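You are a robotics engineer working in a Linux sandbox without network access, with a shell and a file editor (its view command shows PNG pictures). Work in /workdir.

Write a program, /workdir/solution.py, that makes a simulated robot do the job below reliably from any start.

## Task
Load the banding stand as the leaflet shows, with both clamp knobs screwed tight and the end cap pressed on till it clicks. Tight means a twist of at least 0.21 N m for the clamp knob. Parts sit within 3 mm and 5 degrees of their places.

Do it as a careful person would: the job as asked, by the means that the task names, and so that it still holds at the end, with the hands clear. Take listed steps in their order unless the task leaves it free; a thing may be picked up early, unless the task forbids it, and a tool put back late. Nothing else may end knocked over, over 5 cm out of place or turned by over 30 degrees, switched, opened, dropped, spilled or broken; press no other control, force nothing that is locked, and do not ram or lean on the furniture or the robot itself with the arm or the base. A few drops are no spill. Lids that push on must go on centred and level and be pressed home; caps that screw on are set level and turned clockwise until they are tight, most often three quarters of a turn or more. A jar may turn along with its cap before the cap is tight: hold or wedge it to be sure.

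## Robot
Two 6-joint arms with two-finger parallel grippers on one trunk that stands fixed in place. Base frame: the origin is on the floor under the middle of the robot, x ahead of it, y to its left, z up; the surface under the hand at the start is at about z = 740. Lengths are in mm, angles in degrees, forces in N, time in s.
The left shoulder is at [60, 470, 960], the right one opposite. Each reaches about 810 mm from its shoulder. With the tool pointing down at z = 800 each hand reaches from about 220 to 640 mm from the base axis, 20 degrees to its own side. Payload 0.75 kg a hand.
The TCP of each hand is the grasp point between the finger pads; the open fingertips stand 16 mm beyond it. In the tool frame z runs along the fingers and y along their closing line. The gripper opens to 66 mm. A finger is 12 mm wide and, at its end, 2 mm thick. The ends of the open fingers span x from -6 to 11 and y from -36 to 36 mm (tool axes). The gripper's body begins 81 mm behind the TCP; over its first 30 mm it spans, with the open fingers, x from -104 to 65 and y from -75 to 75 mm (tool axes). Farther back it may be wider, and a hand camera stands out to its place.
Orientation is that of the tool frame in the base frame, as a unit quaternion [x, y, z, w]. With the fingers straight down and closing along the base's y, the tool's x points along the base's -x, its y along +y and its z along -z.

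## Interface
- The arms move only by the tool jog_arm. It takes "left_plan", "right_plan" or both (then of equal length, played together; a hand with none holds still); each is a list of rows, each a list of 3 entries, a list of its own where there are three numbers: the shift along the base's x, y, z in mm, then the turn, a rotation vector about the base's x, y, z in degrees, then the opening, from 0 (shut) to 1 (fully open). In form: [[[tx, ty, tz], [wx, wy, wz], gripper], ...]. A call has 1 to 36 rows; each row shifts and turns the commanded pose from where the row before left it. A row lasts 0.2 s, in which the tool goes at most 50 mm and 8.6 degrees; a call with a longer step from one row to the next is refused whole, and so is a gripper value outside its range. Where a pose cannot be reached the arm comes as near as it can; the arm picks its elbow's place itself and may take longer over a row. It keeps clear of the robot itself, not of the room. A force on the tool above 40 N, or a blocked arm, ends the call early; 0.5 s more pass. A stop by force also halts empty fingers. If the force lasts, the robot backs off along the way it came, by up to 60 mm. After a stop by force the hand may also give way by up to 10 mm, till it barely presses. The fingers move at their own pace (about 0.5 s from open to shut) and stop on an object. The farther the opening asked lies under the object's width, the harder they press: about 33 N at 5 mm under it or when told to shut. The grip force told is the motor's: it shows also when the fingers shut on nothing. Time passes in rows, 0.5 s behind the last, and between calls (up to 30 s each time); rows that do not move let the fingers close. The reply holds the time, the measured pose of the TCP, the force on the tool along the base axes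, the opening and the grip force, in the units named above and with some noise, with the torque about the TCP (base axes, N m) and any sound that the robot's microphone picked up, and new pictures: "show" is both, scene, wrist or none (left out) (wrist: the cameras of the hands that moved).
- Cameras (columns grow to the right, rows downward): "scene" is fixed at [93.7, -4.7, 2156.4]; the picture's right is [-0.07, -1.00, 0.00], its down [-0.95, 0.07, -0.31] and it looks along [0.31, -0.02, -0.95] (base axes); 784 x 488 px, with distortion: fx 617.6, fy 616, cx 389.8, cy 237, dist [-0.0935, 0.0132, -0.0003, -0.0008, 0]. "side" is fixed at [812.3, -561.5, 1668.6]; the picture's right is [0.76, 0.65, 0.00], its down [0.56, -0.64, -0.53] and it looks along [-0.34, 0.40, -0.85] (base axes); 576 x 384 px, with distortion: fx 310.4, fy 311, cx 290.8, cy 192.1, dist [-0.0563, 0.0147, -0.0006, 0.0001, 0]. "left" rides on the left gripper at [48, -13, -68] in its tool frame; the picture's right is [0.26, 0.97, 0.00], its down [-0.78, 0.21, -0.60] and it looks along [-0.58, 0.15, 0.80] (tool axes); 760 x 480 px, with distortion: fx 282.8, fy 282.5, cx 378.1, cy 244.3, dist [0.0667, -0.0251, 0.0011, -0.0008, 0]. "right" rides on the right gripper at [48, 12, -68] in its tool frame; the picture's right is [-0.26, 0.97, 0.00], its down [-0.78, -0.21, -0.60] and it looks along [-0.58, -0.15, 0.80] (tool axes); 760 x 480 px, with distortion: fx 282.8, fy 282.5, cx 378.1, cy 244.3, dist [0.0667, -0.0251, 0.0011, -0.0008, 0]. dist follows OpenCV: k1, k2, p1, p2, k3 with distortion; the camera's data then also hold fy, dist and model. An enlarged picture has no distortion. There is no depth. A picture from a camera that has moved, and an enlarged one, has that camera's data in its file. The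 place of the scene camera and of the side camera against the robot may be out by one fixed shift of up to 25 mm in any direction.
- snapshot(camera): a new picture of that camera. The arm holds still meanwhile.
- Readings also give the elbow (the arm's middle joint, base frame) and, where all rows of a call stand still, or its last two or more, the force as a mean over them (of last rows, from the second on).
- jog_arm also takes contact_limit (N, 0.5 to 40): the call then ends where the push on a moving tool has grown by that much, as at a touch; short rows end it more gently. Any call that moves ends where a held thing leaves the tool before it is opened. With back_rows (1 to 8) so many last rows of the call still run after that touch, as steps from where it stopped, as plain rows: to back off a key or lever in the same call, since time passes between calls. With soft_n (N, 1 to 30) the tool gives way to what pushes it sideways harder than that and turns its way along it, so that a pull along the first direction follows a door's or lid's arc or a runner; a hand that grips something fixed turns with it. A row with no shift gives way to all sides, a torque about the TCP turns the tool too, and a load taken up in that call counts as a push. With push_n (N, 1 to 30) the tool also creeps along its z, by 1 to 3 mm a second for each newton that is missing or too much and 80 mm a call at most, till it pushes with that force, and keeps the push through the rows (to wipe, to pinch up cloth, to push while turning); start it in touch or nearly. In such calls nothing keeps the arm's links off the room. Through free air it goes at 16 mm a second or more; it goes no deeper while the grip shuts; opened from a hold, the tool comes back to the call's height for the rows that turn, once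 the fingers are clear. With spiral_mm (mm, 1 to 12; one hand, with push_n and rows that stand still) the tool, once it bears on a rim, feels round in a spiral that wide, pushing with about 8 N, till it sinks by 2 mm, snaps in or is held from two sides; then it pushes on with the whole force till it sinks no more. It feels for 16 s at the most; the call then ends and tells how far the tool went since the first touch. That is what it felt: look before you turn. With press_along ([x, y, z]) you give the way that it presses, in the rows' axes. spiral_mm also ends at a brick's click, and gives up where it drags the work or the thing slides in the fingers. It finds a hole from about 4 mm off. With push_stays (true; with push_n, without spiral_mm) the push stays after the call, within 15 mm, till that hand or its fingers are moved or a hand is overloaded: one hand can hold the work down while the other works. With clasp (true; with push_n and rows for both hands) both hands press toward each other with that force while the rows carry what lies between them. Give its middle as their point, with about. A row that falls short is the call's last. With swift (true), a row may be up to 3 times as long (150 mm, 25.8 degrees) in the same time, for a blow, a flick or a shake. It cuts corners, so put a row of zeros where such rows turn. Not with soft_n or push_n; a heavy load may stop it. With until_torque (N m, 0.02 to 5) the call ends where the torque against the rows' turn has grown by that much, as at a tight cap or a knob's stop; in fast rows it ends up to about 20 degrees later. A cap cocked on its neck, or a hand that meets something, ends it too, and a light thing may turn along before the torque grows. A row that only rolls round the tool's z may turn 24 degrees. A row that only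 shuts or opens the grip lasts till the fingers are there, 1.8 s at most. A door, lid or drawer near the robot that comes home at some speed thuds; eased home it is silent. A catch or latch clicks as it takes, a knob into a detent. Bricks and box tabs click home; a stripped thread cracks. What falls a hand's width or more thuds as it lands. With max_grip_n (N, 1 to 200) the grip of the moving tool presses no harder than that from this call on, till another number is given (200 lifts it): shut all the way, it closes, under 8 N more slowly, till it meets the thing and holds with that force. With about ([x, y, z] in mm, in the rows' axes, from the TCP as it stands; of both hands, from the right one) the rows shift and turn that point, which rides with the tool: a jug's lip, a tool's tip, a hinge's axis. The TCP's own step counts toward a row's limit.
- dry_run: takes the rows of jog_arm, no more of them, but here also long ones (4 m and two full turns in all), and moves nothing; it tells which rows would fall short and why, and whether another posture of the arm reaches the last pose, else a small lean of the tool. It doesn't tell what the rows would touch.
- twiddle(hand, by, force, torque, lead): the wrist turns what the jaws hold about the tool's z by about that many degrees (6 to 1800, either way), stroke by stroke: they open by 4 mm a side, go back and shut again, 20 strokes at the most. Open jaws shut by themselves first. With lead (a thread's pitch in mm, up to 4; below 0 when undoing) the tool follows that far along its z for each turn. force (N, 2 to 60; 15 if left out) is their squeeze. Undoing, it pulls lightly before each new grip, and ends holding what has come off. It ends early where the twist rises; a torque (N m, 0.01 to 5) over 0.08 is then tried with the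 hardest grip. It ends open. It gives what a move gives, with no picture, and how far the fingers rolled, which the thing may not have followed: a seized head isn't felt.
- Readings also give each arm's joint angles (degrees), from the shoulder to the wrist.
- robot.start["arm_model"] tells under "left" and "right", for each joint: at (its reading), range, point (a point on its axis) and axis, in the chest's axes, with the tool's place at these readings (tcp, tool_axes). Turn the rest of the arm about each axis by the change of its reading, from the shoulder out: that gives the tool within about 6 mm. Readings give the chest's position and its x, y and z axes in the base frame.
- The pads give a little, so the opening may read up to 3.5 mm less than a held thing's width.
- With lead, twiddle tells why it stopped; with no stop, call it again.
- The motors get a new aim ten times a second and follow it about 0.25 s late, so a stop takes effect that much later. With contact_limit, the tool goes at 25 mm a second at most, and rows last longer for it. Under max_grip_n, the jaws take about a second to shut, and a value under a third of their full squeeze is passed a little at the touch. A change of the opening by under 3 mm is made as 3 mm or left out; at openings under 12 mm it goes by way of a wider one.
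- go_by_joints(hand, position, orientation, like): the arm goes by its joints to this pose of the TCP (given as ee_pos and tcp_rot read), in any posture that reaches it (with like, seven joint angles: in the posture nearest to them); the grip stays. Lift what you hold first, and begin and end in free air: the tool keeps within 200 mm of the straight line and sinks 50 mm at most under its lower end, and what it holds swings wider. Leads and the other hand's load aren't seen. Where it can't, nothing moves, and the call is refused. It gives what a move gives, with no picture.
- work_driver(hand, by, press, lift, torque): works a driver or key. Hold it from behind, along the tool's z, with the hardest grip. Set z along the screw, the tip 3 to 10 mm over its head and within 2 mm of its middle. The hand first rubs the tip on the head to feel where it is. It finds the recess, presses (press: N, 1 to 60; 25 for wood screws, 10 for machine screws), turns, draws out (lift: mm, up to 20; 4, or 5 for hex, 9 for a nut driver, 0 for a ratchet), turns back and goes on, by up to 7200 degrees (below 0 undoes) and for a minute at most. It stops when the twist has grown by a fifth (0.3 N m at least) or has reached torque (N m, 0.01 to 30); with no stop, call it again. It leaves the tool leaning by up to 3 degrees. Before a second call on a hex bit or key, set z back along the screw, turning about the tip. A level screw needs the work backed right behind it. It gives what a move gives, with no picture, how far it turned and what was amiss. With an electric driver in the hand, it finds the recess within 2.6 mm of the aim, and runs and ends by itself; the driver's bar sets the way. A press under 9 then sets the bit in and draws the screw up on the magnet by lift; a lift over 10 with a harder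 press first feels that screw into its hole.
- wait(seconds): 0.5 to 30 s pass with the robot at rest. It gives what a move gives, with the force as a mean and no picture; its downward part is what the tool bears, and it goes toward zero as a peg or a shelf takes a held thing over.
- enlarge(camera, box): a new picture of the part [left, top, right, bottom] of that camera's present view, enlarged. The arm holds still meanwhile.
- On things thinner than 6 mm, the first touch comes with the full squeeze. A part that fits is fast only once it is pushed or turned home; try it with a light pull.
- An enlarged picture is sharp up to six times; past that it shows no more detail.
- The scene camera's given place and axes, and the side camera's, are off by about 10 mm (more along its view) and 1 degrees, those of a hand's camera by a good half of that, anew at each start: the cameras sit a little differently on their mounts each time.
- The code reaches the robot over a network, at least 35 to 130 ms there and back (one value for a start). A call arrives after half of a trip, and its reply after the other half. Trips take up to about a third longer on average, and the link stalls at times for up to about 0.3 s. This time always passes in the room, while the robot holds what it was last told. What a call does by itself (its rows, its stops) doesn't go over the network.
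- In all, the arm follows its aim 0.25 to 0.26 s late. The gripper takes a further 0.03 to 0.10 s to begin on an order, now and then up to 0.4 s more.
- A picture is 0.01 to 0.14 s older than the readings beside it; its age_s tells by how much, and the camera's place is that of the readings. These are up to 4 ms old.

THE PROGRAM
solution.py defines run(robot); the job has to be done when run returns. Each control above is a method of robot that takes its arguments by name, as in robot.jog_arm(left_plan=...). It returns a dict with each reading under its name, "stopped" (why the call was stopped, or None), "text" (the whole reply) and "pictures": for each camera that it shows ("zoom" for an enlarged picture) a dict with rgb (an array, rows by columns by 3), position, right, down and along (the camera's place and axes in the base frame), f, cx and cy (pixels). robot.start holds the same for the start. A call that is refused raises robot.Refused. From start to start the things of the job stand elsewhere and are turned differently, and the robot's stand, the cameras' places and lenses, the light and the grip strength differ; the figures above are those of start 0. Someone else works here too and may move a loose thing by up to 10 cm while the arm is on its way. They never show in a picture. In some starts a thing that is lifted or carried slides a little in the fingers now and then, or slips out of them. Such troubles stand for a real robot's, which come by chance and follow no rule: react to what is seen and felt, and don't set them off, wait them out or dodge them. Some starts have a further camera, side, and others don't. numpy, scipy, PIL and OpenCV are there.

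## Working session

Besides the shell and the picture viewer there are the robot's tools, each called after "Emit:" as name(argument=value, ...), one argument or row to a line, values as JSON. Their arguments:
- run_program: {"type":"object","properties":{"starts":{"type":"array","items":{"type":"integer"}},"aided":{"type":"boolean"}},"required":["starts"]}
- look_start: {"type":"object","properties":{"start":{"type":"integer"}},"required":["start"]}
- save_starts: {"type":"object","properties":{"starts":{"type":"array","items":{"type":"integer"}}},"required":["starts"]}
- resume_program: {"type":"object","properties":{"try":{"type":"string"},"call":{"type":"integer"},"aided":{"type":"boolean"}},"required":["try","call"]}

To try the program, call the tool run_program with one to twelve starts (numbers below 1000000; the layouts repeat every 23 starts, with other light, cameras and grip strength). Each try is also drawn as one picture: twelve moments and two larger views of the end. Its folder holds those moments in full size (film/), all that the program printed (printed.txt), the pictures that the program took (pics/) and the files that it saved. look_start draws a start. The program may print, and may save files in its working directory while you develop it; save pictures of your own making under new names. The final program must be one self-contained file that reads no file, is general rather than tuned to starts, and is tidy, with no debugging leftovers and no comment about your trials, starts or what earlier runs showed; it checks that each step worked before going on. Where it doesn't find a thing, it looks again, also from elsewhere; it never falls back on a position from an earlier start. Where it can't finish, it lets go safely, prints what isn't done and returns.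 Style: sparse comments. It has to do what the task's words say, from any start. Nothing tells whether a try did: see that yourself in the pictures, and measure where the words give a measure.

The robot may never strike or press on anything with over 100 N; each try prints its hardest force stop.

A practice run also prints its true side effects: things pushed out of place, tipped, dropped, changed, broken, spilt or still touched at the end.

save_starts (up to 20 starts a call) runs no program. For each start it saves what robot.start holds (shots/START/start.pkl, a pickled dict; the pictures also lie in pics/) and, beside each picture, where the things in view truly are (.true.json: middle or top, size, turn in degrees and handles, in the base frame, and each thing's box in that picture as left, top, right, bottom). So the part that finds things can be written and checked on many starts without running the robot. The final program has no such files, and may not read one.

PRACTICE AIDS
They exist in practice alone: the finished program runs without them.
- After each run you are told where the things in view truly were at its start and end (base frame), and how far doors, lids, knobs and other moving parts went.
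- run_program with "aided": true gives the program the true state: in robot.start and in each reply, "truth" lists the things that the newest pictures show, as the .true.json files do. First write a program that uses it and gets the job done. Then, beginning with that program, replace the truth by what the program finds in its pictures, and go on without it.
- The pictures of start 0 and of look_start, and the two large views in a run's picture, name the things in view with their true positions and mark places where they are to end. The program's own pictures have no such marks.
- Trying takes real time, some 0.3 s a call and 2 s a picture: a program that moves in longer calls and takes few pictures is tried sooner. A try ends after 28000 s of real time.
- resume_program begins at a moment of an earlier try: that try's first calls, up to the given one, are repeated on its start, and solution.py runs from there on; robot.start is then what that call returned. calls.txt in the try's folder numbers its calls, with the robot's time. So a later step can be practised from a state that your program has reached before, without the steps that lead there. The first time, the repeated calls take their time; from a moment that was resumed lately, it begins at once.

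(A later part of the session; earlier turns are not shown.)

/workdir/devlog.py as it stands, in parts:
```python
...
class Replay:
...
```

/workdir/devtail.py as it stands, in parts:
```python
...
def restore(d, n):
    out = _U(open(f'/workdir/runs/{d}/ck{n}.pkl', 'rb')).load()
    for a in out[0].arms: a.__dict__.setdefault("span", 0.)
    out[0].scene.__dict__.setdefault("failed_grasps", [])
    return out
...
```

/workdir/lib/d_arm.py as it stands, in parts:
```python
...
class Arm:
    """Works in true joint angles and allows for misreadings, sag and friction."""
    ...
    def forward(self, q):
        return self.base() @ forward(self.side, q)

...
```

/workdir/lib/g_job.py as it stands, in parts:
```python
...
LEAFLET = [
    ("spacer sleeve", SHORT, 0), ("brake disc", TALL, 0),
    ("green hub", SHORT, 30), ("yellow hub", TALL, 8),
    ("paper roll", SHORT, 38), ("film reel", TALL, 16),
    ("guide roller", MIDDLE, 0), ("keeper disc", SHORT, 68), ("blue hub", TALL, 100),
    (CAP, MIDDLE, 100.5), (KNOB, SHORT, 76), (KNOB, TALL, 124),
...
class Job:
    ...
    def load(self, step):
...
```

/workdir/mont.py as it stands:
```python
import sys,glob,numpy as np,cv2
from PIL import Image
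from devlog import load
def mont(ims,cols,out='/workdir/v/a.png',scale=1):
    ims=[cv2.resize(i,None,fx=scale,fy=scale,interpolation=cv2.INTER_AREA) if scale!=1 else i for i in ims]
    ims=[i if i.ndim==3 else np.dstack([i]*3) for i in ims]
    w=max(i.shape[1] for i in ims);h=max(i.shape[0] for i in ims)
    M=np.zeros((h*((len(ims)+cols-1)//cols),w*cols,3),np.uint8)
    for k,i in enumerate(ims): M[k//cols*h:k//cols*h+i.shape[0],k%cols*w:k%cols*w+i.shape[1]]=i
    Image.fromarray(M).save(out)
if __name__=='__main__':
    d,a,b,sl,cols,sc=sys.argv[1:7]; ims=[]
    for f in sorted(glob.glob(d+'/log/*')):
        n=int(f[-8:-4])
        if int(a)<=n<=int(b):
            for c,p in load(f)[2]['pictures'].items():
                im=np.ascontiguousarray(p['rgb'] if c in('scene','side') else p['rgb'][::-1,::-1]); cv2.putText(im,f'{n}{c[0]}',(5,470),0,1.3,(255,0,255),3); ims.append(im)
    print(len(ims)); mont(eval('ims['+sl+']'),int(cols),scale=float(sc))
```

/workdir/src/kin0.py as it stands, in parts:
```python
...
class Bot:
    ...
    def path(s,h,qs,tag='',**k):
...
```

```bash
cd /workdir && cat lib/e_scene.py; sed -n 1,200p lib/b_shapes.py | grep -n -A32 "^SHAPES"
```

```text
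# ---------------------------------------------------------------- finding things

MAP_STEP = 4
FLAT = (30, 30, 0.3, 0.2, 0.2, 5)
LYING = (30, 30, 0.7, 3, 3, 10)
LOOSE = (30, 30, 2, 5, 5, 5)
FREE = (30, 30, 10, 15, 15, 15)


def top_view(views, grid, feature):
    """Mean over the views of a picture feature at the points of a level grid."""
    total = weights = 0
    for view in views:
        pixels = view.project(grid)
        weight = view.sample(view.clear_area, pixels) * (250 / np.linalg.norm(grid - view.pose[:3, 3], axis=-1)) ** 3
        total, weights = total + weight * feature(view, pixels), weights + weight
    return (total / (weights + 0.02)).astype(np.float32)


def tint(view, pixels):
    """How green and how warm a colour is; warmth counts little, as it differs between sun and shade."""
    tones = view.sample(view.tones, pixels).astype(np.float32)
    return tones / tones.sum(-1, keepdims=True) @ np.array([[-0.41, 0.82, -0.41], [0.18, 0, -0.18]]).T


def busyness(view, pixels):
    """High where edges of several directions lie close together."""
    edges = view.edges.astype(np.float32) / 127
    amount = cv2.blur(np.linalg.norm(edges, axis=-1), (25, 25)) - np.linalg.norm(cv2.blur(edges, (25, 25)), axis=-1)
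    return view.sample(amount, pixels)


def salience(view, pixels, colour):
    """Likeness to a colour, for white and black weighted by how light or dark it is."""
    light = np.maximum(view.sample(view.hsv, pixels)[..., 2] / view.arm.level, 0.3)
    weight = {WHITE: light / 2, PALE: light / 2, BLACK: 0.5 / light}.get(colour, 1)
    return view.likeness(pixels, colour) * weight ** 2


def oddness_map(views):
    """From above: 0 where the bare table shows, up to 1 elsewhere."""
    grid, usual = table_grid(MAP_STEP, TABLE + 9), {}
    for view in views:
        pixels = view.project(grid[10:-15:4, 45:-45:4])
        usual.setdefault(view.arm, []).append(tint(view, pixels)[view.sample(view.clear_area, pixels)])
    for arm, tints in usual.items():
        tints = np.vstack(tints)
        usual[arm] = np.median(tints[tints[:, 0] >= np.median(tints[:, 0])], 0)
    return top_view(views, grid, lambda v, p: np.minimum(np.linalg.norm(tint(v, p) - usual[v.arm], axis=-1) / 0.015, 1))


def find_slabs(views, wanted):
    """Finds plates as rectangles of another colour than the table's."""
    step, odd = MAP_STEP, oddness_map(views)
    grid = table_grid(step, TABLE + 9)
    ticks = np.arange(-46, 47) * step
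    around = np.stack([*np.meshgrid(ticks, ticks, indexing="ij"), np.zeros((93, 93))], -1)
    found = []
    for kinds in wanted:
        shape, options = kinds[0], []
        for yaw in range(0, 180, 2):
            outside = (np.abs(apply(turn(z=-yaw), around)[..., :2]) - shape.half).max(-1)
            kernel = -np.sign(outside) * (np.abs(outside) < 14) + 0.1 * (outside < 0)
            score = cv2.filter2D(odd - 0.5, -1, kernel.astype(np.float32), borderType=cv2.BORDER_CONSTANT)
            for other in found:
                score[np.linalg.norm(grid - other.middle, axis=-1) < 150] = -1e9
            options.append((score.max(), *grid[np.unravel_index(score.argmax(), score.shape)][:2], yaw))
        _, x, y, yaw = max(options)
        near = best_views(views, np.array([x, y, TABLE]), 7)
        body = Body(shape, shift(x, y, TABLE) @ turn(z=yaw))
        fit_outlines([(view, body) for view in near], [body.change], [6, 4, 2.5, 1.5])
        ways = [Body(way, body.pose @ turn(z=yaw)) for way in kinds for yaw in (0, 180)]
        found.append(max(ways, key=lambda way: sum(
            slide_to_edges(Body(pin, way.pose @ shift(*at)), best_views(views, apply(way.pose, at + pin.middle), 6), 3)
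            * pin.height for pin, at in way.shape.pins)))
    return found


def overlap(body, other):
    if not isinstance(other.shape, Round) or other.held or other.tilt > 45:
        return False
    apart = body.middle - other.middle
    return apart[2] < 0.4 * other.shape.height and norm(apart[:2]) < 0.8 * (body.shape.radius + other.shape.radius)


class Scene:
    def __init__(self):
        self.stand = self.cluttered = None
        self.slabs, self.parts, self.loaded, self.failed_grasps = [], [], [], []

    def bodies(self, without=None):
        return [body for body in self.slabs + self.parts if body is not without]

    def ground(self, points, margin=0.0):
        """Height of the table, board or plate under each point."""
        points = np.asarray(points, float)
        height = np.full(points.shape[:-1], TABLE)
        for slab in self.slabs:
            on = (np.abs(apply(inverse(slab.pose), points)[..., :2]) < slab.shape.half + margin).all(-1)
            height = np.where(on, TABLE + slab.shape.height, height)
        return height

    def resting_poses(self, shape, spot, upset):
        """The ways a part can rest on the ground near a spot, each with the freedom to leave it in a fit."""
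        ways = [np.eye(4)] + [turn(x=180)] * (upset and not shape.reversible)
        for floor in {float(self.ground(spot, margin)) for margin in (-8, 8)}:
            foot = np.array([*spot[:2], floor])
            for way in ways:
                yield shape.resting(way, foot), FLAT
            if shape.height > (0.9 if upset else 1.5) * shape.radius:
                for yaw in range(0, 180 if shape.reversible else 360, 12 if shape.height > 50 else 20):
                    yield shape.resting(turn(z=yaw) @ turn(y=90), foot), LYING
        for slab in self.slabs:
            local = apply(inverse(slab.pose), spot)[:2]
            beyond = local - np.clip(local, 8 - slab.shape.half, slab.shape.half - 8)
            if 0 < norm(beyond) < shape.radius + 14 + shape.height / 4:
                hinge = np.cross(UP, slab.pose[:3, :2] @ unit(beyond))
                for lean, way in itertools.product((9, 15, 22) if shape.radius > 20 else (18, 28, 38), ways):
                    yield shape.resting(turn(*hinge * lean) @ way, np.array([*spot[:2], TABLE])), LOOSE

    def propped_poses(self, shape, spot):
        """Poses of all tilts, for a part that rests on or against something."""
        for tilt in range(0, 91 if shape.reversible else 181, 18):
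            count = max(1, round(18 * math.sin(tilt * DEG)))
            for yaw, rise in itertools.product(np.arange(count) * 360 / count, (2, 12, 24)):
                yield shape.resting(turn(z=yaw) @ turn(y=tilt), np.array([*spot[:2], self.ground(spot) + rise])), FREE

    def likely_spots(self, views, others, colour, bore, radius, height, around=None, reach=0.0):
        step = MAP_STEP
        grid = table_grid(step, TABLE + 3 + height)
        if around is not None:
            grid = grid[np.abs(grid[:, 0, 0] - around[0]) < reach][:, np.abs(grid[0, :, 1] - around[1]) < reach]
        score = top_view(views, grid, functools.partial(salience, colour=colour) if colour else busyness)
        x, y = np.mgrid[-12:13, -12:13] * step
        out, bearing = np.hypot(x, y), np.arctan2(y, x) / DEG
        areas = [(out < radius) & (out > bore - 6)]
        areas += [(np.abs(out - radius - 10) < 7) & (np.abs(wrap(bearing - way)) <= 45) for way in range(0, 360, 45)]
        face, *beside = (cv2.filter2D(score, -1, area / area.sum()) for area in areas)
        score = (face - (0.8 if colour else 0.55) * np.sort(beside, 0)[4:].mean(0)) / (face + 0.5)
        for other in others:
            if isinstance(other.shape, Round) and not other.held:
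                score[np.linalg.norm((grid - other.middle)[..., :2], axis=-1) < other.shape.radius + 5] = 0
        least = max(0.1 * score.max(), 0.005)
        while score.max() > least:
            spot = grid[np.unravel_index(score.argmax(), score.shape)]
            score[np.linalg.norm(grid - spot, axis=-1) < radius + 8] = 0
            yield spot

    def match_at(self, name, spots, views, others, upset, propped):
        shape, trials, matches = SHAPES[name], [], []
        for spot in spots:
            near, poses = best_views(views, (spot + [*spot[:2], TABLE]) / 2, 5, others), []
            for pose, freedom in self.propped_poses(shape, spot) if propped else self.resting_poses(shape, spot, upset):
                body = Body(shape, pose, freedom, name)
                score = slide_to_edges(body, near, 9 + shape.extent / 4 if shape.colour else 21, others)
                if not any(overlap(body, other) for other in others):
                    poses.append((score, body))
            trials += sorted(poses, key=lambda trial: -trial[0])[:10 if propped else 3]
        for _, body in sorted(trials, key=lambda trial: -trial[0])[:5 if shape.colour and not propped else 10]:
            near = best_views(views, body.middle, 5, others)
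            fit_outlines([(view, body) for view in near], [body.change], [4, 3] * propped + [2.5, 1.5, 1, 0.7], others)
            found = match(body, near, others, evidence=min(len(views) / 3, 1.8))
            matches.append(found._replace(merit=found.merit * (1.0 if body.tilt < 2 else 0.95)))
        return best_match(matches)

    def find(self, name, views, others, upset=False, propped=False, **region):
        """The best match for a part that none of the other bodies explains."""
        shape, best = SHAPES[name], NO_MATCH
        signs = [(shape.colour, shape.bore, shape.radius, min(shape.height, 40 if shape.colour else 20))]
        if name == "film reel":
            signs = signs * upset + [(CARDBOARD, 0, 22, shape.height)]
        sources = [self.likely_spots(views, others, *sign, **region) for sign in signs]
        for count in [2] if propped else [6] * 5:
            spots = [spot for source in sources for spot in itertools.islice(source, count)]
            best = best_match([best, self.match_at(name, spots, views, others, upset, propped)])
            if best.quality > 0.65:
                break
        return best

    def find_anyhow(self, name, views, **region):
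        found = self.find(name, views, self.bodies(), True, **region)
        if found.quality < 0.62 and len(views) > 2:
            propped = self.find(name, views, self.bodies(), True, True, **region)
            if propped.quality > max(0.68, found.quality + 0.15):
                return propped
        return found

    def survey(self, arms, views):
        for arm in arms:
            own = [view for view in views if view.arm is arm]
            calibrate_lens(arm, own)
            arm.level = table_level(own)
        calibrate_by_colours(arms, views)
        self.slabs = find_slabs(views, [BOARDS, BOARDS, [STAND]])
        self.stand = self.slabs[-1]
        self.adjust(arms, views, [4, 3, 2, 1.2])
        self.cluttered = cv2.blur(oddness_map(views), (21, 21))
        self.take_stock(views, 0.55)
        self.adjust(arms, views, [1.2, 0.8, 0.6])
        self.take_stock(views, 0.5)

    def revise(self, views):
        """Checks all things against new views, and seeks those that are not where they were."""
        def stays(body):
            return self.confirm(body, best_views(views, body.middle, 6), 8, body.change.spread, 0.3)

        if not all([stays(slab) for slab in self.slabs]):
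            self.slabs = find_slabs(views, [BOARDS, BOARDS, [self.stand.shape]])
            self.stand = self.slabs[-1]
            for slab in self.slabs:
                stays(slab)
        self.cluttered = cv2.blur(oddness_map(views), (21, 21))
        self.parts = [part for part in self.parts if stays(part)]
        self.take_stock(views, 0.55, True)

    def find_on_post(self, name, views, foot, length):
        """The best match for a part along a post, or fallen beside it."""
        shape, others, free = SHAPES[name], self.bodies(), (3, 3, 3, 8, 8, 8)
        poses = [shift(z=z) for z in np.arange(0, length + 3, 2)]
        for yaw, (out, lean) in itertools.product(range(0, 360, 30), ((0.55, 30), (1.35, 0))):
            poses.append(turn(z=yaw) @ shift(out * shape.radius, 0, shape.radius * lean / 100) @ turn(y=lean))
        poses += [pose @ shape.flip for pose in poses if not shape.reversible]
        trials = [Body(shape, shift(*foot) @ pose, free, name) for pose in poses]
        trials = sorted(trials, key=lambda body: -slide_to_edges(body, views, 7.5, others))[:8]
        for body in trials:
            fit_outlines([(view, body) for view in views], [body.change], [2.5, 1.5, 1, 0.7, 0.5], others)
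        return best_match(match(body, views, others) for body in trials)

    def missing(self):
        names = list(SHAPES) + ["clamp knob"]
        for part in self.parts + self.loaded:
            names.remove(part.name)
        return names

    def count_as_loaded(self, part, at):
        self.parts.remove(part)
        self.loaded.append(part)
        self.stand.shape = self.stand.shape.with_pin(part.shape, at)

    def accept(self, found, least):
        if found.quality > least:
            self.parts.append(found.body)
        return found.quality > least

    def take_stock(self, views, least, upset=False):
        for name in self.missing():
            self.accept(self.find(name, views, self.bodies(), upset), least)

    def confirm(self, body, views, reach, spread, least, others=None, or_at=()):
        """Corrects a body's pose from close views; tells whether it is there."""
        others, matches = others or self.bodies(body), []
        for pose, slide in itertools.product([body.pose, *or_at], (False, True)):
            trial = Body(body.shape, pose, spread, held=body.held)
            if slide:
                slide_to_edges(trial, views, reach, others, 0.75)
            fit_outlines([(view, trial) for view in views], [trial.change], [1.2, 0.8, 0.5, 0.4], others)
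            found = match(trial, views, others, False)
            matches.append(found._replace(merit=found.merit * (0.96 if matches else 1.0)))
        found = best_match(matches)
        log("confirm", body.name, round(found.quality, 2), *([found.body.middle - body.middle, round(angle_between(body.pose[:3, 2], found.body.pose[:3, 2]), 1)] if found.body else []), [round(m.merit / (found.merit + 1e-9) * 100) for m in matches])  #D
        if found.quality > least:
            body.place(found.body.pose)
        return found.quality > least

    def free_spots(self, without):
        grid = table_grid(MAP_STEP, TABLE)
        spots = grid[::8, ::8][self.cluttered[::8, ::8] < 0.45]
        spots = spots[(spots[:, 0] > 280) & (spots[:, 0] < 460) & (self.ground(spots, 45) == TABLE)]
        for part in self.parts:
            if part is not without:
                spots = spots[np.linalg.norm((spots - part.middle)[:, :2], axis=1) > part.shape.extent + 55]
        return spots

    def adjust(self, arms, views, reaches):
        """Fits the arms' errors and the poses of all things to all views at once."""
        pairs = [(view, body) for view in views for body in self.bodies()
                 if body in self.slabs or view.inside(view.project(body.middle))]
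        pairs += [(view, Body(view.fingers, np.eye(4), held=True)) for view in views if view.fingers.width > 15]
        unknowns = [unknown for arm in arms for unknown in arm.errors]
        unknowns += [view.slack for view in views] + [body.change for body in self.bodies()]
        unknowns += [arm.eye for arm in arms if self.parts]
        fit_outlines(pairs, unknowns, reaches, self.parts)


151:SHAPES = {
152-    "brake disc": tube(22, 8, 5.5, RED),
153-    "yellow hub": hub(24, YELLOW),
154-    "blue hub": Round([(15.3, 0), (18.3, 3), (18.3, 16), (29, 16), (29, 24)], 5.5, BLUE),
155-    "green hub": hub(32, GREEN),
156-    "guide roller": tube(11, 100, 4.5, ORANGE),
157-    "film reel": tube(28, 100, 19, PALE, [22.5]),
158-    "paper roll": tube(28, 30, 19, TAN),
159-    "keeper disc": tube(29, 8, 5.5, WHITE),
160-    "clamp knob": Round([(9, 0), (9, 4), (15.7, 4), (15.7, 15)], 4.2, BLACK),
161-    "end cap": Dome([(9, 0), (9, 12), (5, 15)], 4.2, BLACK),
162-    "spacer sleeve": tube(11, 30, 5.5, None),
163-}
164-
165-FINGER = np.array([[8.3, 0, 16], [-2, 0, 16], [8.3, 1.5, 16], [-2, 1.5, 16], [17, 20, -27], [17, 3, -27],
166-                   [-21, 4, -34], [-15, 22, -30], [-24, 6, -62], [-24, 30, -62], [20, 6, -62], [20, 30, -62]])
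167-FINGER_RIM = np.array([[16.2, 18.1, -24], [8.3, 0.14, 16], [-2, 0, 16], [-19.5, 4.67, -34]])
168-KNUCKLE = np.array([[17, 3, -27], [17, 20, -27]]
169-                   + [[x, y, z] for x, z in ((27, -38), (27, -52), (20, -62), (0, -45)) for y in (3, 28)])
170-
171-
172-def box(x, y, z):
173-    return np.array(list(itertools.product(x, y, z)), float)
174-
175-
176-def planes_of(corners):
177-    return np.unique(ConvexHull(corners).equations.round(6), axis=0)
178-
179-
180-class Fingers:
181-    colour, middle, extent = None, np.zeros(3), 90.0
182-
183-    def __init__(self, width):
```

```bash
cd /workdir && cat dev.py | head -70; cat t41.py | head -60; sed -n 298,325p lib/g_job.py; sed -n 60,145p lib/a_geom.py; ls runs/043_start5004/*.pkl | tr '\n' ' '
```

```text
import glob,json,time,sys,os
os.environ['OMP_NUM_THREADS']=os.environ['OPENBLAS_NUM_THREADS']='1'
for _f in sorted(glob.glob('/workdir/lib/*.py')): exec(compile(open(_f).read(),_f,'exec'))
from devlog import *
exec(open("/workdir/devtail.py").read())
from mont import mont
cv2.setNumThreads(1)
np.set_printoptions(precision=2,suppress=True,linewidth=200)
def rgb_of(v): return ((v.tones/3000.)**2-12).clip(0,255).astype(np.uint8)
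def overlay(v,bodies,k=1,crop=None,others=None,gamma=.75):
    im=cv2.resize((255*(rgb_of(v)/255)**gamma).astype(np.uint8),None,fx=k,fy=k,interpolation=cv2.INTER_CUBIC)
    for b in bodies:
        for u in Sighting(v,b,bodies if others is None else others).pixels: cv2.circle(im,tuple(np.rint((u+.5)*k-.5).astype(int)),1 if k>1 else 0,(255,0,255),-1)
    if crop is not None:
        u=(v.project(crop[0])*k).astype(int); w=crop[1]; im=cv2.getRectSubPix(im,(2*w,2*w),tuple(map(float,u)))
    return np.ascontiguousarray(im[::-1,::-1])
def survey_data(d,last=56):
    R=Replay(d); arms={h:Arm(R,h) for h in SHOULDER}; views=[]; T={}
    for n in range(3,last):
        nm,k,r=load(f'{d}/log/{n:04d}.pkl')
        if 'left_ee_pos' in r:
            for a in arms.values(): a.note(r)
        for t in r.get('truth',[]): T[t['name'],tuple(np.round(np.array(t['centre'])/20))]=t
        for c,p in r['pictures'].items():
            if c in arms: views.append(View(arms[c],p))
    return list(arms.values()),views,list(T.values())
def err(b,T):
    name=b.name or ('stand base' if b.shape is STAND else 'hub board')
    t=min((t for t in T if all(w in t['name'] for w in name.split())),key=lambda t:norm(t['centre'][:2]-b.middle[:2]))
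    return b.middle-t['centre'],(b.tilt-t['tilt'] if b.name else wrap(heading(b.pose[:3,0])-t['yaw']))
Place.hold=lambda s,arm,ob,lean:s.hold_with(arm,ob,grasp_pose(s.part.name,lean),grip_for(s.part.name,lean).width)
# planner stress on random layouts
from syn import *
from t40 import layout
LAY=[L for L in map(layout,range(23)) if sum(l[0]=='hub board' for l in L)==2]
TIL={'clamp knob':(13,14,34,38,38,39),'end cap':(25,90),'spacer sleeve':(90,90,20),'blue hub':(12,20),'film reel':(11,12,12,90)}
def clash(b,slabs):
    P=apply(b.pose,b.shape.skin(2.0))
    return any((((np.abs(apply(inverse(s.pose),P)[:,:2])<s.shape.half).all(1))&(P[:,2]<TABLE+s.shape.height-.05)).any() for s in slabs)
def make(seed):
    rg=np.random.default_rng(seed); L=LAY[seed%len(LAY)]; d=rg.uniform(-1,1,2)*[15,40]
    j=lambda l:(*(l[1][:2]+d+rg.uniform(-8,8,2)),l[2]+rg.uniform(-3,3))
    B=sorted([j(l) for l in L if l[0]=='hub board'],key=lambda b:-b[1])
    job=synth(j([l for l in L if l[0]=='stand base'][0]),(),B); sc=job.scene
    sc.cluttered[:,np.abs(table_grid(MAP_STEP,TABLE)[0,:,1]-(B[0][1]+B[1][1])/2)>520]=1
    fixed={'guide roller':(90,45),'brake disc':(90,-45),'blue hub':(0,-45)}
    for bi,names in enumerate((['guide roller','brake disc','blue hub','film reel','green hub',KNOB],['yellow hub','spacer sleeve','paper roll','keeper disc',KNOB,CAP])):
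        slab=sc.slabs[bi]
        for n in names:
            sh=SHAPES[n]
            while True:
                loc=np.array(fixed[n],float) if n in fixed and (n=='guide roller' or rg.random()<.8) else rg.uniform(-1,1,2)*(slab.shape.half+22)
                out=loc-np.clip(loc,-slab.shape.half,slab.shape.half); c=apply(slab.pose,[*loc,0])
                if norm(out)==0: R=turn(z=rg.uniform(0,360))@turn(y=90*(n=='spacer sleeve' and rg.random()<.1)); b=Body(sh,sh.resting(R,c+8*UP),FLAT,n)
                else:
                    u=slab.pose[:3,:2]@unit(out); t=rg.choice(TIL.get(n,(10,12,15))) if norm(out)<sh.radius*.8 else 0
                    R=turn(z=rg.uniform(-40,40)*(t==90))@turn(*np.cross(UP,u)*t)
                    for s in np.arange(0,90,.5):
                        b=Body(sh,sh.resting(R,c+u*(s-norm(out)*(0<t<90))),FLAT,n)
                        if not clash(b,[slab]): break
                P=apply(b.pose,sh.skin(6.0))
                if (sc.ground(P,8)>TABLE+9).any() or b.middle[0]>705: continue
                if all(np.linalg.norm(P[:,None,:2]-apply(o.pose,o.shape.skin(6.0))[:,:2],axis=-1).min()>GAP for o in sc.parts if norm(o.middle-b.middle)<160): break
            sc.parts.append(b)
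    return job
GAP=12
def play(seed,stop=False):
    job=make(seed); sc=job.scene; out=[]
    for step in LEAFLET:
        seat=job.seat_for(*step); alike=sorted([p for p in sc.parts if p.name==step[0]],key=lambda p:norm(p.middle-seat.part.middle)); part=alike[0]
        for k in range(5):
            task=sc,job.arms,part,Place(part.name,part.pose),seat; mv=plan_transfer(*task) or plan_clearing(*task)
            if mv is None:
                if stop: return job,part,seat
                out.append(f'{part.name} k{k} {part.middle.round().tolist()} r{min(norm((part.middle-s)[:2]) for s in SHOULDER.values()):.0f} t{part.tilt:.0f}/{heading(part.pose[:3,2]):.0f} seat r{min(norm((seat.part.middle-s)[:2]) for s in SHOULDER.values()):.0f}'); break
            if mv.goal is seat: break
            mv.part.place(mv.goal.part.pose)
            if mv.part is not part: out.append(f'(clear {mv.part.name} for {part.name})')
        else: out.append(part.name+' loops')
        if part.name==KNOB:
            part.place(seat.part.pose); ob=Obstacles(sc,part)
            a=max(len(turning_arc(arm,ob,seat.part.pose[:3,3],l)) for arm in job.arms for l in LEANS)
            if a<8: out.append(f'arc {(a-1)*5} at {part.middle.round()}')
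        sc.count_as_loaded(part,STAND.pins[step[1]][1]+step[2]*UP)
    return out
if __name__=='__main__':
    for a in sys.argv[1:]:
        for seed in (range(*map(int,a.split(':'))) if ':' in a else [int(a)]):
            o=play(seed)
            if o: print(seed,'; '.join(o),flush=True)
                 for spot in spots[:40:4])
        hold = next(filter(None, holds), None)
        tool = hold.tool if hold else tool_pose(spots[0], heading(spots[0] - SHOULDER[arm.side]), 0)
        lowest = min(apply(tool @ part.pose, part.shape.skin(4.0))[:, 2].min(), apply(tool, FINGER)[:, 2].min())
        tool = shift(z=TABLE - lowest) @ tool
        self.go(arm, shift(z=28) @ tool)
        self.set_down(arm, tool, arm.width + 16)
        self.lose_track(part)

    def withdraw(self, arm):
        """Gets a hand empty and clear after a mishap."""
        def rise():
            tool = arm.tool
            if tool[2, 3] < TABLE + 190:
                arm.follow([arm.raised(arm.q, tool[2, 3] + height) for height in range(10, 51, 10)])

        if arm.held and arm.grasps():
            try:
                rise()
                self.set_aside(arm)
            except (Trouble, self.robot.Refused) as trouble:
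                print(f"While putting it aside: {trouble}.")
        if arm.held:
            self.lose_track(self.let_go(arm, arm.width + 16))
        elif arm.opening < arm.width - 3:
            arm.release(arm.width + 16)
        rise()

def turn(x=0.0, y=0.0, z=0.0):
    pose = np.eye(4)
    pose[:3, :3] = cv2.Rodrigues(np.array([x, y, z], float) * DEG)[0]
    return pose


def turn_about(point, vector):
    return shift(*point) @ turn(*vector) @ shift(*-np.asarray(point))


def rotation_vector(pose):
    return Rotation.from_matrix(pose[:3, :3]).as_rotvec() / DEG


def inverse(pose):
    out = np.eye(4)
    out[:3, :3] = pose[:3, :3].T
    out[:3, 3] = -pose[:3, 3] @ pose[:3, :3]
    return out


def apply(pose, points):
    return np.asarray(points, float) @ pose[:3, :3].T + pose[:3, 3]


def step_between(a, b):
    return b[:3, 3] - a[:3, 3], rotation_vector(b @ inverse(a))


def blend(a, b, share):
    move, spin = step_between(a, b)
    return shift(*share * move) @ turn_about(a[:3, 3], share * spin) @ a


def aligning(a, b):
    """Rotation vector that turns direction a into direction b."""
    axis = np.cross(a, b)
    if norm(axis) < 1e-9:
        axis = np.cross(a, [0.6, 0.8, 0.0])
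    return unit(axis) * angle_between(a, b)


# ---------------------------------------------------------------- arm geometry

SHOULDER = {"left": np.array([60.0, 470.0, 960.0]), "right": np.array([60.0, -470.0, 960.0])}
UPPER_ARM = np.array([59.55, 0.0, 300.0])
FOREARM, HAND = 300.0, 199.75
JOINT_LOW = np.array([-170, -100, 28, -168, 11, -168])
JOINT_HIGH = np.array([170, 68, 170, 168, 120, 168])
FULL_OPENING = 66.0


def arm_frames(side, q):
    upper = shift(*SHOULDER[side]) @ turn(z=q[0]) @ turn(y=q[1])
    elbow = upper @ shift(*UPPER_ARM) @ turn(y=q[2] - 90)
    wrist = elbow @ shift(x=FOREARM) @ turn(x=q[3]) @ turn(y=q[4]) @ turn(x=q[5])
    return elbow, wrist, wrist @ shift(x=HAND) @ turn(y=90)


def forward(side, q):
    return arm_frames(side, q)[2]


def solve_joints(side, tool, flipped=False):
    w = tool[:3, 3] - tool[:3, 2] * HAND - SHOULDER[side]
    upper, reach = math.hypot(UPPER_ARM[0], UPPER_ARM[2]), math.sqrt(w @ w)
    if not 60 < reach < upper + FOREARM:
        return None
    rise = math.asin(w[2] / reach) / DEG
    at_shoulder = math.acos((upper ** 2 + reach ** 2 - FOREARM ** 2) / (2 * upper * reach)) / DEG
    at_wrist = math.acos((FOREARM ** 2 + reach ** 2 - upper ** 2) / (2 * FOREARM * reach)) / DEG
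    waist, pitch = heading(w), at_wrist - rise
    shoulder = 90 - rise - at_shoulder - math.atan2(UPPER_ARM[0], UPPER_ARM[2]) / DEG
    m = (turn(z=waist) @ turn(y=pitch))[:3, :3].T @ tool[:3, :3]
    bend = math.acos(min(1.0, max(-1.0, m[0, 2]))) / DEG
    twist, roll = math.atan2(m[1, 2], -m[2, 2]) / DEG, math.atan2(m[0, 1], -m[0, 0]) / DEG
    if flipped:
        twist, bend, roll = wrap(twist + 180), -bend, wrap(roll + 180)
    return np.array([waist, shoulder, pitch + 90 - shoulder, twist, bend, roll])


def tool_pose(point, azimuth, lean):
    """Fingers down, then leaned so that they point towards the azimuth; the camera is behind."""
    return shift(*point) @ turn(z=azimuth) @ turn(y=180 - lean)


runs/043_start5004/ck111.pkl runs/043_start5004/ck126.pkl runs/043_start5004/ck149.pkl runs/043_start5004/ck164.pkl runs/043_start5004/ck192.pkl runs/043_start5004/ck213.pkl runs/043_start5004/ck239.pkl runs/043_start5004/ck254.pkl runs/043_start5004/ck284.pkl runs/043_start5004/ck306.pkl runs/043_start5004/ck329.pkl runs/043_start5004/ck357.pkl runs/043_start5004/ck368.pkl runs/043_start5004/ck393.pkl runs/043_start5004/ck560.pkl runs/043_start5004/ck57.pkl runs/043_start5004/ck587.pkl runs/043_start5004/ck646.pkl runs/043_start5004/ck812.pkl runs/043_start5004/ck83.pkl 
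```

```bash
cd /workdir && cat > t45.py <<'E'
import dev,sys
from dev import *
d,n,last=sys.argv[1],int(sys.argv[2]),int(sys.argv[3])
dev._R=R=Replay('runs/'+d,n); dev._LOG=open('/dev/null','w')
dev.checkpoint=lambda *a:None
job,_=restore(d,n)
F=Arm.follow
def follow(s,path,rest=0,touching=False,**o):
    q0=s.q; r=F(s,path,rest,touching,**o)
    if path and not touching: print(R.n,'ci' if o.get('contact_limit')==16 else '  ','q',path[-1].round(),'err',s.q-path[-1],'last',path[-1]-path[max(0,len(path)-3)],'exc',np.abs(np.array(path)-q0).max(0).round(1),'tool',(s.tool-s.forward(path[-1]))[:3,3].round(1))
    if R.n>=last: raise End
    return r
Arm.follow=follow
try: job.load(LEAFLET[len(job.scene.loaded)])
except End as e: print(e)
E
python t45.py 043_start5004 587 646 | cut -c1-230
```

```text
588    q [-48.  56.  31.  27.  77. -60.] err [ 0.1   0.68 -0.41  0.13  0.15  0.08] last [0.   4.16 0.   0.   0.   0.  ] exc [ 16.5   6.9   0.3  48.7   6.1 112.9] tool [ 1.2  1.1 -4.9]
590 ci q [-47.  56.  35.  27.  73. -62.] err [-0.03  0.35 -1.06 -0.08  0.27  0.08] last [ 0.   -0.03  1.85  0.23 -1.62 -0.85] exc [0.  1.  4.1 0.3 3.2 1.6] tool [ 1.  -1.7  2.3]
591 ci q [-47.  56.  35.  27.  73. -62.] err [ 0.01  0.02 -0.08 -0.01 -0.09 -0.01] last [ 0.   -0.03  1.85  0.23 -1.62 -0.85] exc [0.  0.4 1.8 0.3 2.2 1.2] tool [ 0.4 -0.3  0.3]
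596    q [-47.  56.  32.  27.  76. -60.] err [ 0.12 -0.34  0.47 -0.21 -0.19  0.07] last [ -1.11   6.   -11.5    2.55   9.72  -8.12] exc [ 14.6   9.1  14.4  51.   16.6 114. ] tool [0.  0.8 0.7]
598 ci q [-47.  56.  35.  27.  73. -62.] err [ 0.09 -0.06 -0.26 -0.24  0.04  0.32] last [ 0.   -0.03  1.83  0.23 -1.61 -0.85] exc [0.1 0.4 2.5 0.6 2.4 1.4] tool [ 0.6 -0.2  1.9]
603    q [-47.  56.  32.  27.  76. -60.] err [ 0.04  0.69 -1.18 -0.09  0.45  0.17] last [ -1.11   5.98 -11.46   2.55   9.71  -8.14] exc [ 14.5   9.3  14.9  51.1  16.6 114. ] tool [ 1.1 -0.7 -0.9]
605 ci q [-47.  56.  35.  27.  73. -62.] err [-0.01 -0.06  0.33  0.29 -0.05 -0.4 ] last [ 0.   -0.03  1.83  0.23 -1.61 -0.85] exc [0.  0.8 4.  0.4 2.9 1.4] tool [ 0.   1.1 -0.9]
610    q [-47.  56.  32.  27.  76. -60.] err [ 0.07 -0.22  0.44 -0.18 -0.23 -0.13] last [ -1.11   5.98 -11.46   2.55   9.71  -8.14] exc [ 14.5   8.8  13.6  51.   15.1 114.4] tool [-0.1  0.4 -0.4]
612 ci q [-47.  56.  35.  27.  73. -62.] err [ 0.08  0.34 -0.61 -0.28  0.34  0.25] last [ 0.   -0.02  1.81  0.23 -1.6  -0.84] exc [0.1 0.2 2.6 0.5 2.3 1.2] tool [ 0.3 -0.1 -0.7]
617    q [-47.  56.  32.  27.  76. -60.] err [-0.07 -0.09  0.26  0.21 -0.25 -0.2 ] last [ -1.11   5.94 -11.39   2.55   9.68  -8.16] exc [ 14.5   8.5  13.5  51.4  14.9 115. ] tool [ 0.  -0.3 -0. ]
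619 ci q [-47.  56.  35.  27.  73. -62.] err [-0.09  0.31  0.42 -0.14 -0.29  0.03] last [ 0.   -0.01  1.81  0.23 -1.6  -0.84] exc [0.1 0.1 2.6 0.2 2.2 1.1] tool [-1.5 -0.7 -6. ]
620 ci q [-47.  56.  35.  27.  73. -62.] err [ 0.05 -0.83  0.15  0.03 -0.21  0.25] last [ 0.   -0.01  1.81  0.23 -1.6  -0.84] exc [0.1 0.3 3.2 0.2 2.7 1.3] tool [ 1.1 -0.2  8.6]
621 ci q [-47.  56.  35.  27.  73. -62.] err [ 0.09 -0.54 -0.28 -0.19  0.23  0.22] last [ 0.   -0.01  1.81  0.23 -1.6  -0.84] exc [0.1 0.9 3.  0.4 2.7 1. ] tool [0.7 0.  7.3]
622 ci q [-47.  56.  35.  27.  73. -62.] err [-0.05  0.57 -1.63  0.05  0.87 -0.09] last [ 0.   -0.01  1.81  0.23 -1.6  -0.84] exc [0.1 0.6 2.5 0.2 2.2 1.1] tool [ 1.  -1.2  3.1]
623 ci q [-47.  56.  35.  27.  73. -62.] err [-0.03  0.73 -1.31 -0.2   0.61  0.27] last [ 0.   -0.01  1.81  0.23 -1.6  -0.84] exc [0.1 0.6 1.6 0.4 1.6 1.4] tool [ 0.4 -1.4 -0.8]
628    q [-47.  56.  32.  27.  76. -60.] err [ 0.08 -0.1   0.66 -0.22 -0.02  0.1 ] last [ -1.11   5.93 -11.37   2.55   9.67  -8.16] exc [ 14.4   8.   14.6  51.2  14.  115.2] tool [-1.1  1.5 -3.3]
630 ci q [-47.  56.  35.  27.  73. -62.] err [ 0.06  0.15 -1.05 -0.08  0.46  0.37] last [ 0.   -0.01  1.8   0.23 -1.6  -0.84] exc [0.1 0.2 2.1 0.6 2.4 1.4] tool [ 1.4 -0.6  4.3]
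631 ci q [-47.  56.  35.  27.  73. -62.] err [ 0.03  0.16 -0.98  0.1   0.44  0.3 ] last [ 0.   -0.01  1.8   0.23 -1.6  -0.84] exc [0.1 0.2 1.8 0.3 2.  0.9] tool [ 1.5 -0.4  4.1]
632 ci q [-47.  56.  35.  27.  73. -62.] err [ 0.05 -0.15  1.26 -0.09 -0.9  -0.32] last [ 0.   -0.01  1.8   0.23 -1.6  -0.84] exc [0.  0.2 1.8 0.4 2.  1. ] tool [-0.6  0.5 -5.5]
633 ci q [-47.  56.  35.  27.  73. -62.] err [ 0.07  0.13 -0.52 -0.04  0.42  0.26] last [ 0.   -0.01  1.8   0.23 -1.6  -0.84] exc [0.1 0.2 4.1 0.3 3.3 1.6] tool [0.6 0.6 1.4]
638    q [-47.  56.  32.  27.  76. -60.] err [-0.02 -0.24  1.   -0.07 -0.44 -0.3 ] last [ -1.11   5.94 -11.39   2.55   9.68  -8.16] exc [ 14.3   8.2  13.7  50.7  14.7 113.7] tool [-1.2  0.4 -3.2]
640 ci q [-47.  56.  35.  27.  73. -62.] err [-0.05  0.12  0.25  0.1  -0.2  -0.23] last [ 0.   -0.01  1.8   0.23 -1.6  -0.84] exc [0.  0.3 1.7 0.4 2.  1. ] tool [-0.4 -0.1 -2.6]
641 ci q [-47.  56.  35.  27.  73. -62.] err [-0.06  0.22  0.37  0.15 -0.36 -0.46] last [ 0.   -0.01  1.8   0.23 -1.6  -0.84] exc [0.1 0.1 3.1 0.4 2.6 1.5] tool [-0.4 -0.2 -4.2]
642 ci q [-47.  56.  35.  27.  73. -62.] err [-0.03 -0.66  0.36 -0.25 -0.19  0.25] last [ 0.   -0.01  1.8   0.23 -1.6  -0.84] exc [0.1 0.2 3.2 0.5 2.8 1.7] tool [-0.8 -1.   4.9]
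643 ci q [-47.  56.  35.  27.  73. -62.] err [ 0.01  0.01 -0.84 -0.17  0.28  0.16] last [ 0.   -0.01  1.8   0.23 -1.6  -0.84] exc [0.  0.7 3.2 0.2 2.6 1. ] tool [ 0.9 -1.4  4.7]
644 ci q [-47.  56.  35.  27.  73. -62.] err [-0.01  0.65 -0.68 -0.02  0.48 -0.02] last [ 0.   -0.01  1.8   0.23 -1.6  -0.84] exc [0.  0.1 2.  0.2 2.2 1.1] tool [-0.1  0.1 -3.4]
645 ci q [-47.  56.  35.  27.  73. -62.] err [-0.03  0.07 -0.76 -0.04  0.29  0.3 ] last [ 0.   -0.01  1.8   0.23 -1.6  -0.84] exc [0.  0.7 2.1 0.3 2.  1.3] tool [ 0.7 -1.2  3.6]
Trying again: the fingers missed the clamp knob.
646    q [-47.  52.  34.  27.  74. -61.] err [-0.02 -0.16  1.48  0.15 -1.03 -0.32] last [ 0.   -1.78  0.    0.    0.    0.  ] exc [0.  4.5 4.6 0.5 3.7 1.9] tool [-0.5  0.1 -6.3]
```

```bash
cd /workdir && cat > t46.py <<'E'
import glob,re,collections,numpy as np
st=collections.defaultdict(list)
for f in sorted(glob.glob('runs/0[2-4]*/out.txt')):
    L=open(f).read().splitlines(); name=None
    for i,l in enumerate(L):
        m=re.search(r'CHECKPOINT (.*) t ',l)
        if m: name=m[1]
        if ' entered ' in l and name!='clamp knob':
            z=float(re.search(r'\[(.*?)\]',l)[1].split()[2]); pulls=[];low=[]; nxt=''
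            for k in L[i+1:]:
                w=k.split()
                if len(w)<2: break
                if w[1]=='pull': pulls.append(round(float(w[2]),1))
                elif w[1]=='lower': low.append(float(re.search(r'\[(.*?)\]',k)[1].split()[2]))
                elif w[1] in('TROUBLE','seated','viewpoint'): nxt=' '.join(w[1:])[:50]; break
            st[name].append(z)
            if z>-2.5 or (low and max(low)>7): print(f[5:-8],name,z,pulls,low,nxt)
for k,v in st.items(): print(k,len(v),np.percentile(v,[0,10,50,90,100]).round(1))
E
python t46.py | cut -c1-190 | tail -75; grep -n -B1 -A6 "^STAND" lib/b_shapes.py; grep -h -A3 "CHECKPOINT end cap" runs/04*/out.txt | grep seated | head -20
```

```text
022_start33 brake disc -4.3 [] [10.4, 1.2, -0.5, 0.4, -0.6, -0.5, -0.1, 2.7] seated [ 0.2 0. -0.2] 0.3
022_start33 yellow hub -3.4 [] [9.5, 1.7, 2.1, 1.0, 1.4, 1.3, 1.6, 1.9] seated [-0. -0.3 0.4] 0.1
023_start24 brake disc -6.6 [] [12.0, 2.3, 2.6, 1.2, 0.7, -0.1, -0.1, 1.9] seated [-0.2 1. 0.3] 0.4
023_start27 brake disc -8.3 [] [13.9, 12.9, -0.6, 0.1, -1.5, -2.4, -2.1, -2.2, 2.3] seated [-0.5 0.2 -0.1] 0.0
023_start27 green hub -3.6 [] [1.8, 8.2, 4.7, 2.0] seated [-0.1 0.1 0.3] 0.1
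023_start31 spacer sleeve -4.5 [] [13.4, 13.7, 0.8, 0.1, 1.3, 1.2] seated [ 2.9 -3.1 1.1] 0.2
023_start34 green hub -5.5 [] [0.3, 12.7, 10.9, -0.3, 0.8] seated [-2. 1.2 0.6] 0.2
023_start46 spacer sleeve -4.2 [] [13.1, 0.1, -0.5, 1.0, 1.2] seated [ 0.5 -0.3 -0.5] 0.3
025_start28 yellow hub -4.2 [] [1.2, 16.2, 4.7, 1.3, 0.7, 0.1, 1.0] seated [-1. -0.7 0.3] 0.3
035_start10 brake disc -4.9 [] [10.6, 0.5, -0.1, -0.3, 0.1, -0.1, -1.0, 2.1] seated [ 0.3 0. -0.6] 0.3
035_start2307 brake disc -4.1 [] [8.8, 2.9, 0.4, 0.2, 0.9, -0.2, -0.3, 0.5] seated [-1.2 0.9 0.1] 0.6
035_start2326 brake disc -3.6 [] [9.1, 2.5, 1.7, 0.9, 0.8, 1.7, 0.7, 2.6] seated [-1.4 0.1 0.5] 0.3
035_start2392 spacer sleeve -4.5 [] [12.5, 0.1, 0.4, 0.6, 0.4] seated [ 0.3 -0. -0.5] 0.4
035_start2392 green hub -4.0 [] [8.4, 3.5, 7.2, 2.8, 0.3] seated [-0.6 0.1 -0.4] 0.3
035_start2400 spacer sleeve -3.4 [] [8.0, 1.4, 4.9, -0.1, -0.6, 1.5] seated [ 0.1 -3.7 0.6] 0.2
035_start2400 brake disc -4.4 [] [8.9, 3.0, 1.0, 1.8, -0.3, 0.5, 0.7, 1.8] seated [-0.2 -0.2 -0.5] 0.5
035_start33 brake disc -3.1 [] [10.6, -2.9, -0.8, 0.4, 0.9, 0.4, 0.3, 0.9] seated [-0. 0.1 -0.2] 0.3
035_start33 yellow hub -4.2 [] [11.1, 2.1, 9.9, 1.5, 0.8, -0.0, -1.7, 0.8] seated [-0.3 -0.4 -0. ] 0.1
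035_start33 blue hub -5.7 [] [-0.4, 9.1, 9.0, 3.7] seated [0.7 0. 0.5] 0.2
036_start2307 yellow hub -3.5 [] [7.4, 0.6, 12.4, 9.4, 0.7, 1.0, 0.8, 0.6, 1.1, 1.7] seated [-0.8 0.4 0.1] 0.0
036_start2313 brake disc -4.2 [] [11.6, 10.4, 1.7, 0.2, 0.1, -0.5, -0.6, -1.7, 2.7] seated [-0.9 1.4 1. ] 0.3
036_start2313 blue hub -4.2 [] [7.4, 6.1, 5.1] seated [0.5 0.3 0.5] 0.4
036_start2397 yellow hub -3.8 [] [1.7, 16.3, 0.9, 0.4, 0.0, -0.2, -0.1] seated [-0.3 -0.5 -0.5] 0.1
036_start2397 blue hub -3.5 [] [5.4, 8.6, 6.7] seated [ 1. -0.5 -0.2] 0.2
036_start2403 brake disc -4.0 [] [10.9, 1.5, 0.2, 2.1, 2.0, 3.4, 2.2, 2.1] seated [ 0.4 -0.2 0. ] 0.2
036_start2403 green hub -4.9 [] [7.5, 2.7, 0.9, 0.5] seated [-1.3 1.2 0.3] 0.2
036_start2403 blue hub -3.0 [] [6.9, 9.4, 7.0] seated [-0.2 1.2 -0.1] 0.2
036_start2404 brake disc -5.2 [] [10.7, -1.2, -1.5, -0.8, -0.6, -0.6, -0.9, 2.1] seated [-0.5 0.8 -0.1] 0.3
036_start2404 yellow hub -3.9 [] [4.2, 16.6, 11.0, 2.7, 4.3, 4.4, 3.5, 6.1] seated [ 0. -0.1 0.2] 0.0
036_start2404 blue hub -4.1 [] [6.1, 8.2, 6.3] seated [ 0.7 -0. 0.2] 0.4
036_start2417 green hub -4.2 [] [8.5, -0.8, 9.9, 6.1, 0.5] seated [-0.3 -0.2 -0.3] 0.3
038_start15 spacer sleeve -2.8 [] [1.3, 8.0, 4.8, 0.9, 0.1, 1.5] seated [-1.4 -0.8 1.2] 0.1
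038_start15 brake disc -4.2 [] [10.4, 0.2, -0.4, 0.3, -0.4, -1.3, -0.7, 1.7] seated [-0.7 0.1 0.1] 0.1
038_start19 spacer sleeve -2.9 [] [7.6, 0.9, 2.5, 0.8, 0.7, 1.9] seated [-0.7 -1.2 1.9] 0.6
038_start19 brake disc -4.9 [] [6.3, 20.5, 19.4, 3.6, 3.0, 2.1, 2.1, 3.2, 1.2] seated [-0.4 -0.3 0.7] 0.2
038_start19 green hub -3.8 [] [8.6, 2.5, 10.5, 7.8, 0.4, 1.1] seated [-0.9 1.1 0.5] 0.2
038_start19 yellow hub -3.7 [] [12.1, 3.8, 7.5, 2.2, -0.4, 0.1, -1.9, 1.7] seated [-0.4 -0.6 1.5] 0.3
041_start19 brake disc -4.6 [] [10.9, 1.2, -0.1, -0.4, -0.5, -1.9, 0.2, 2.9] seated [-0.2 0.1 0.9] 0.2
041_start19 green hub -5.8 [] [11.3, 1.1, 0.9, 1.3] seated [-0.6 0.9 0.4] 0.1
041_start19 yellow hub -3.9 [] [13.3, 13.2, -0.5, 0.1, -0.6, 0.6, -1.1, 1.8] seated [-0.4 -0.5 1.4] 0.2
041_start35 yellow hub -3.1 [] [8.4, 3.1, 12.3, 9.3, 5.1, 2.5, 0.8, 1.4, 1.1, 1.5] seated [-1.4 -0.6 0.8] 0.3
041_start36 brake disc -4.0 [] [9.8, 1.1, 0.9, 1.1, 0.1, 1.3, 2.3, 2.6] seated [-0.8 0.5 0.2] 0.3
041_start36 green hub -2.8 [] [7.7, 0.1, 7.3, 5.0, 1.6] seated [-0.6 -0.7 0.5] 0.2
041_start37 blue hub -3.3 [] [5.9, 7.1, 5.1] seated [ 0.2 -0.1 0.3] 0.3
041_start38 brake disc -3.2 [] [10.5, 10.3, 2.0, 0.6, 0.3, 2.6, -3.0, 0.2, 0.8] seated [0.1 0.8 0.3] 0.2
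041_start40 brake disc -3.6 [] [10.6, 1.1, 0.9, 0.6, 1.1, -0.3, 0.1, 1.8] seated [-0.2 -0.5 0. ] 0.4
041_start40 yellow hub -3.3 [] [-0.3, 11.6, 8.1, -1.2, 0.0, 0.8, 0.6, -1.0, 1.4] seated [0.2 0.5 0.6] 0.2
041_start41 spacer sleeve -2.6 [] [7.8, -0.4, 0.5, -0.6, -0.1, 1.0] seated [-0.9 -1. 0.4] 0.4
041_start41 brake disc -5.5 [] [10.6, 4.2, 3.4, 4.1, 2.8, 2.4, 3.7, 3.5] seated [-0.9 1.5 0.5] 0.3
041_start42 brake disc -4.9 [] [12.2, 0.7, 0.3, -0.6, -0.2, -0.5, -2.0, 1.5] seated [-0.5 -1.2 0.8] 0.1
041_start42 green hub -4.0 [] [7.8, 1.4, 4.5, 0.7] seated [-0.1 0.5 -0.3] 0.1
041_start42 yellow hub -3.6 [] [12.7, 4.7, 0.2, -0.6, -0.8, -0.5, 1.5] seated [-0.3 -1.2 0.7] 0.0
041_start44 brake disc -3.7 [] [11.3, 2.1, -0.2, 0.7, 0.6, 1.0, 1.3, 3.3] seated [-1.2 -1. 0.4] 0.1
041_start44 yellow hub -5.9 [] [14.8, 3.5, 17.5, -0.1, -0.2, 0.1, -0.5, 1.7] seated [-0.1 -0.4 0.4] 0.0
041_start44 film reel -3.4 [] [2.1, 1.5, 0.4, 0.3, 0.7, 16.3, 0.8] seated [-0. -1.4 -0.8] 0.8
041_start44 blue hub -5.4 [] [8.1, 1.1, 7.3, 7.3, 7.3] seated [0.2 0.7 0.3] 0.1
041_start45 green hub -3.8 [] [7.9, 1.1, 1.2, 0.7] seated [-0.4 -0.6 -0.1] 0.4
041_start45 yellow hub -4.3 [] [13.3, -0.1, 3.2, -0.0, -1.9, 0.8, 1.7] seated [ 0.1 -0.5 0.9] 0.2
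041_start45 film reel -3.7 [] [0.1, 0.8, 2.1, 1.7, -0.8, 7.2, 6.5] seated [ 1.3 -1.5 -1.3] 0.9
043_start5004 brake disc -4.4 [] [10.3, 4.4, 1.8, 1.5, 0.6, 1.6, 1.7, 1.7] seated [ 0. -0.2 0.3] 0.2
045_start5014 sleeve 1.5 [4.3] [13.8, 13.5, 2.6, 18.1, 5.6, 0.7, 0.4, 2.2] seated [-0.9 -2.7 0.6] 0.4
045_start5014 sleeve -3.1 [] [10.3, 1.8, -0.0, -0.3, -0.3, 2.5] 
045_start5022 sleeve 1.5 [0.6, 1.7, 1.1] [] viewpoint [0. 0. 0.] 1.48
045_start5022 sleeve -5.8 [] [14.9, 13.1, 4.4, 0.2, 0.4, 1.4] seated [-0.4 -4.2 0.7] 0.3
end cap 49 [-6.9 -5.9 -4.2 -3.  -2.6]
spacer sleeve 54 [-7.8 -4.8 -3.8 -2.9 -2.6]
brake disc 52 [-8.3 -6.3 -4.2 -3.3 -2.9]
green hub 52 [-6.8 -5.1 -4.  -3.  -2.7]
yellow hub 51 [-7.  -5.6 -3.9 -3.2 -2.6]
paper roll 50 [-6.2 -4.7 -3.9 -3.  -2.5]
film reel 49 [-8.6 -6.4 -4.3 -3.  -2.7]
guide roller 49 [-8.1 -5.3 -4.1 -3.3 -2.6]
keeper disc 49 [-7.6 -5.2 -3.9 -3.  -2.7]
blue hub 49 [-7.1 -5.5 -3.8 -3.1 -2.6]
sleeve 4 [-5.8 -5.  -0.8  1.5  1.5]
147-
148:STAND = Slab((300, 110, 14), [(threaded_post(131.5), -100, 0), (Round([(4, 0), (4, 106.7), (2.7, 108)]), 0, 0),
149-                              (threaded_post(83.5), 100, 0)], bevel=1.5)
150-BOARDS = [Slab((260, 180, 8), [(Round([(3.5, 0), (3.5, 18)]), x, 45)]) for x in (-90, 90)]
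151-SHAPES = {
152-    "brake disc": tube(22, 8, 5.5, RED),
153-    "yellow hub": hub(24, YELLOW),
154-    "blue hub": Round([(15.3, 0), (18.3, 3), (18.3, 16), (29, 16), (29, 24)], 5.5, BLUE),
434 seated [ 0.2 -0.5 -0.6] 0.5
446 seated [ 0.   0.3 -1.5] 0.6
341 seated [ 1.8  0.3 -0.6] 0.4
356 seated [ 1.  -0.1 -1. ] 0.2
336 seated [ 0.7  0.9 -0.7] 0.3
347 seated [ 0.2  0.7 -1.2] 0.2
325 seated [ 0.4 -0.   0.7] 0.2
335 seated [-0.1 -0.2 -0.7] 0.3
328 seated [0.4 0.1 0.6] 0.3
340 seated [-0.1 -0.6  0.1] 0.1
435 seated [ 0.7 -0.3 -0.8] 0.4
445 seated [ 0.3 -0.3 -1.3] 0.3
322 seated [ 0.5  0.5 -0.2] 0.2
332 seated [ 0.1  0.4 -0.6] 0.2
438 seated [ 1.5  1.1 -0.5] 0.1
448 seated [ 1.8  0.3 -1.9] 0.7
360 seated [0.3 0.3 0.6] 0.3
375 seated [ 0.5  0.3 -0.6] 0.3
335 seated [ 0.8 -0.1  0.2] 0.1
349 seated [ 0.8  0.1 -0.9] 0.2
```

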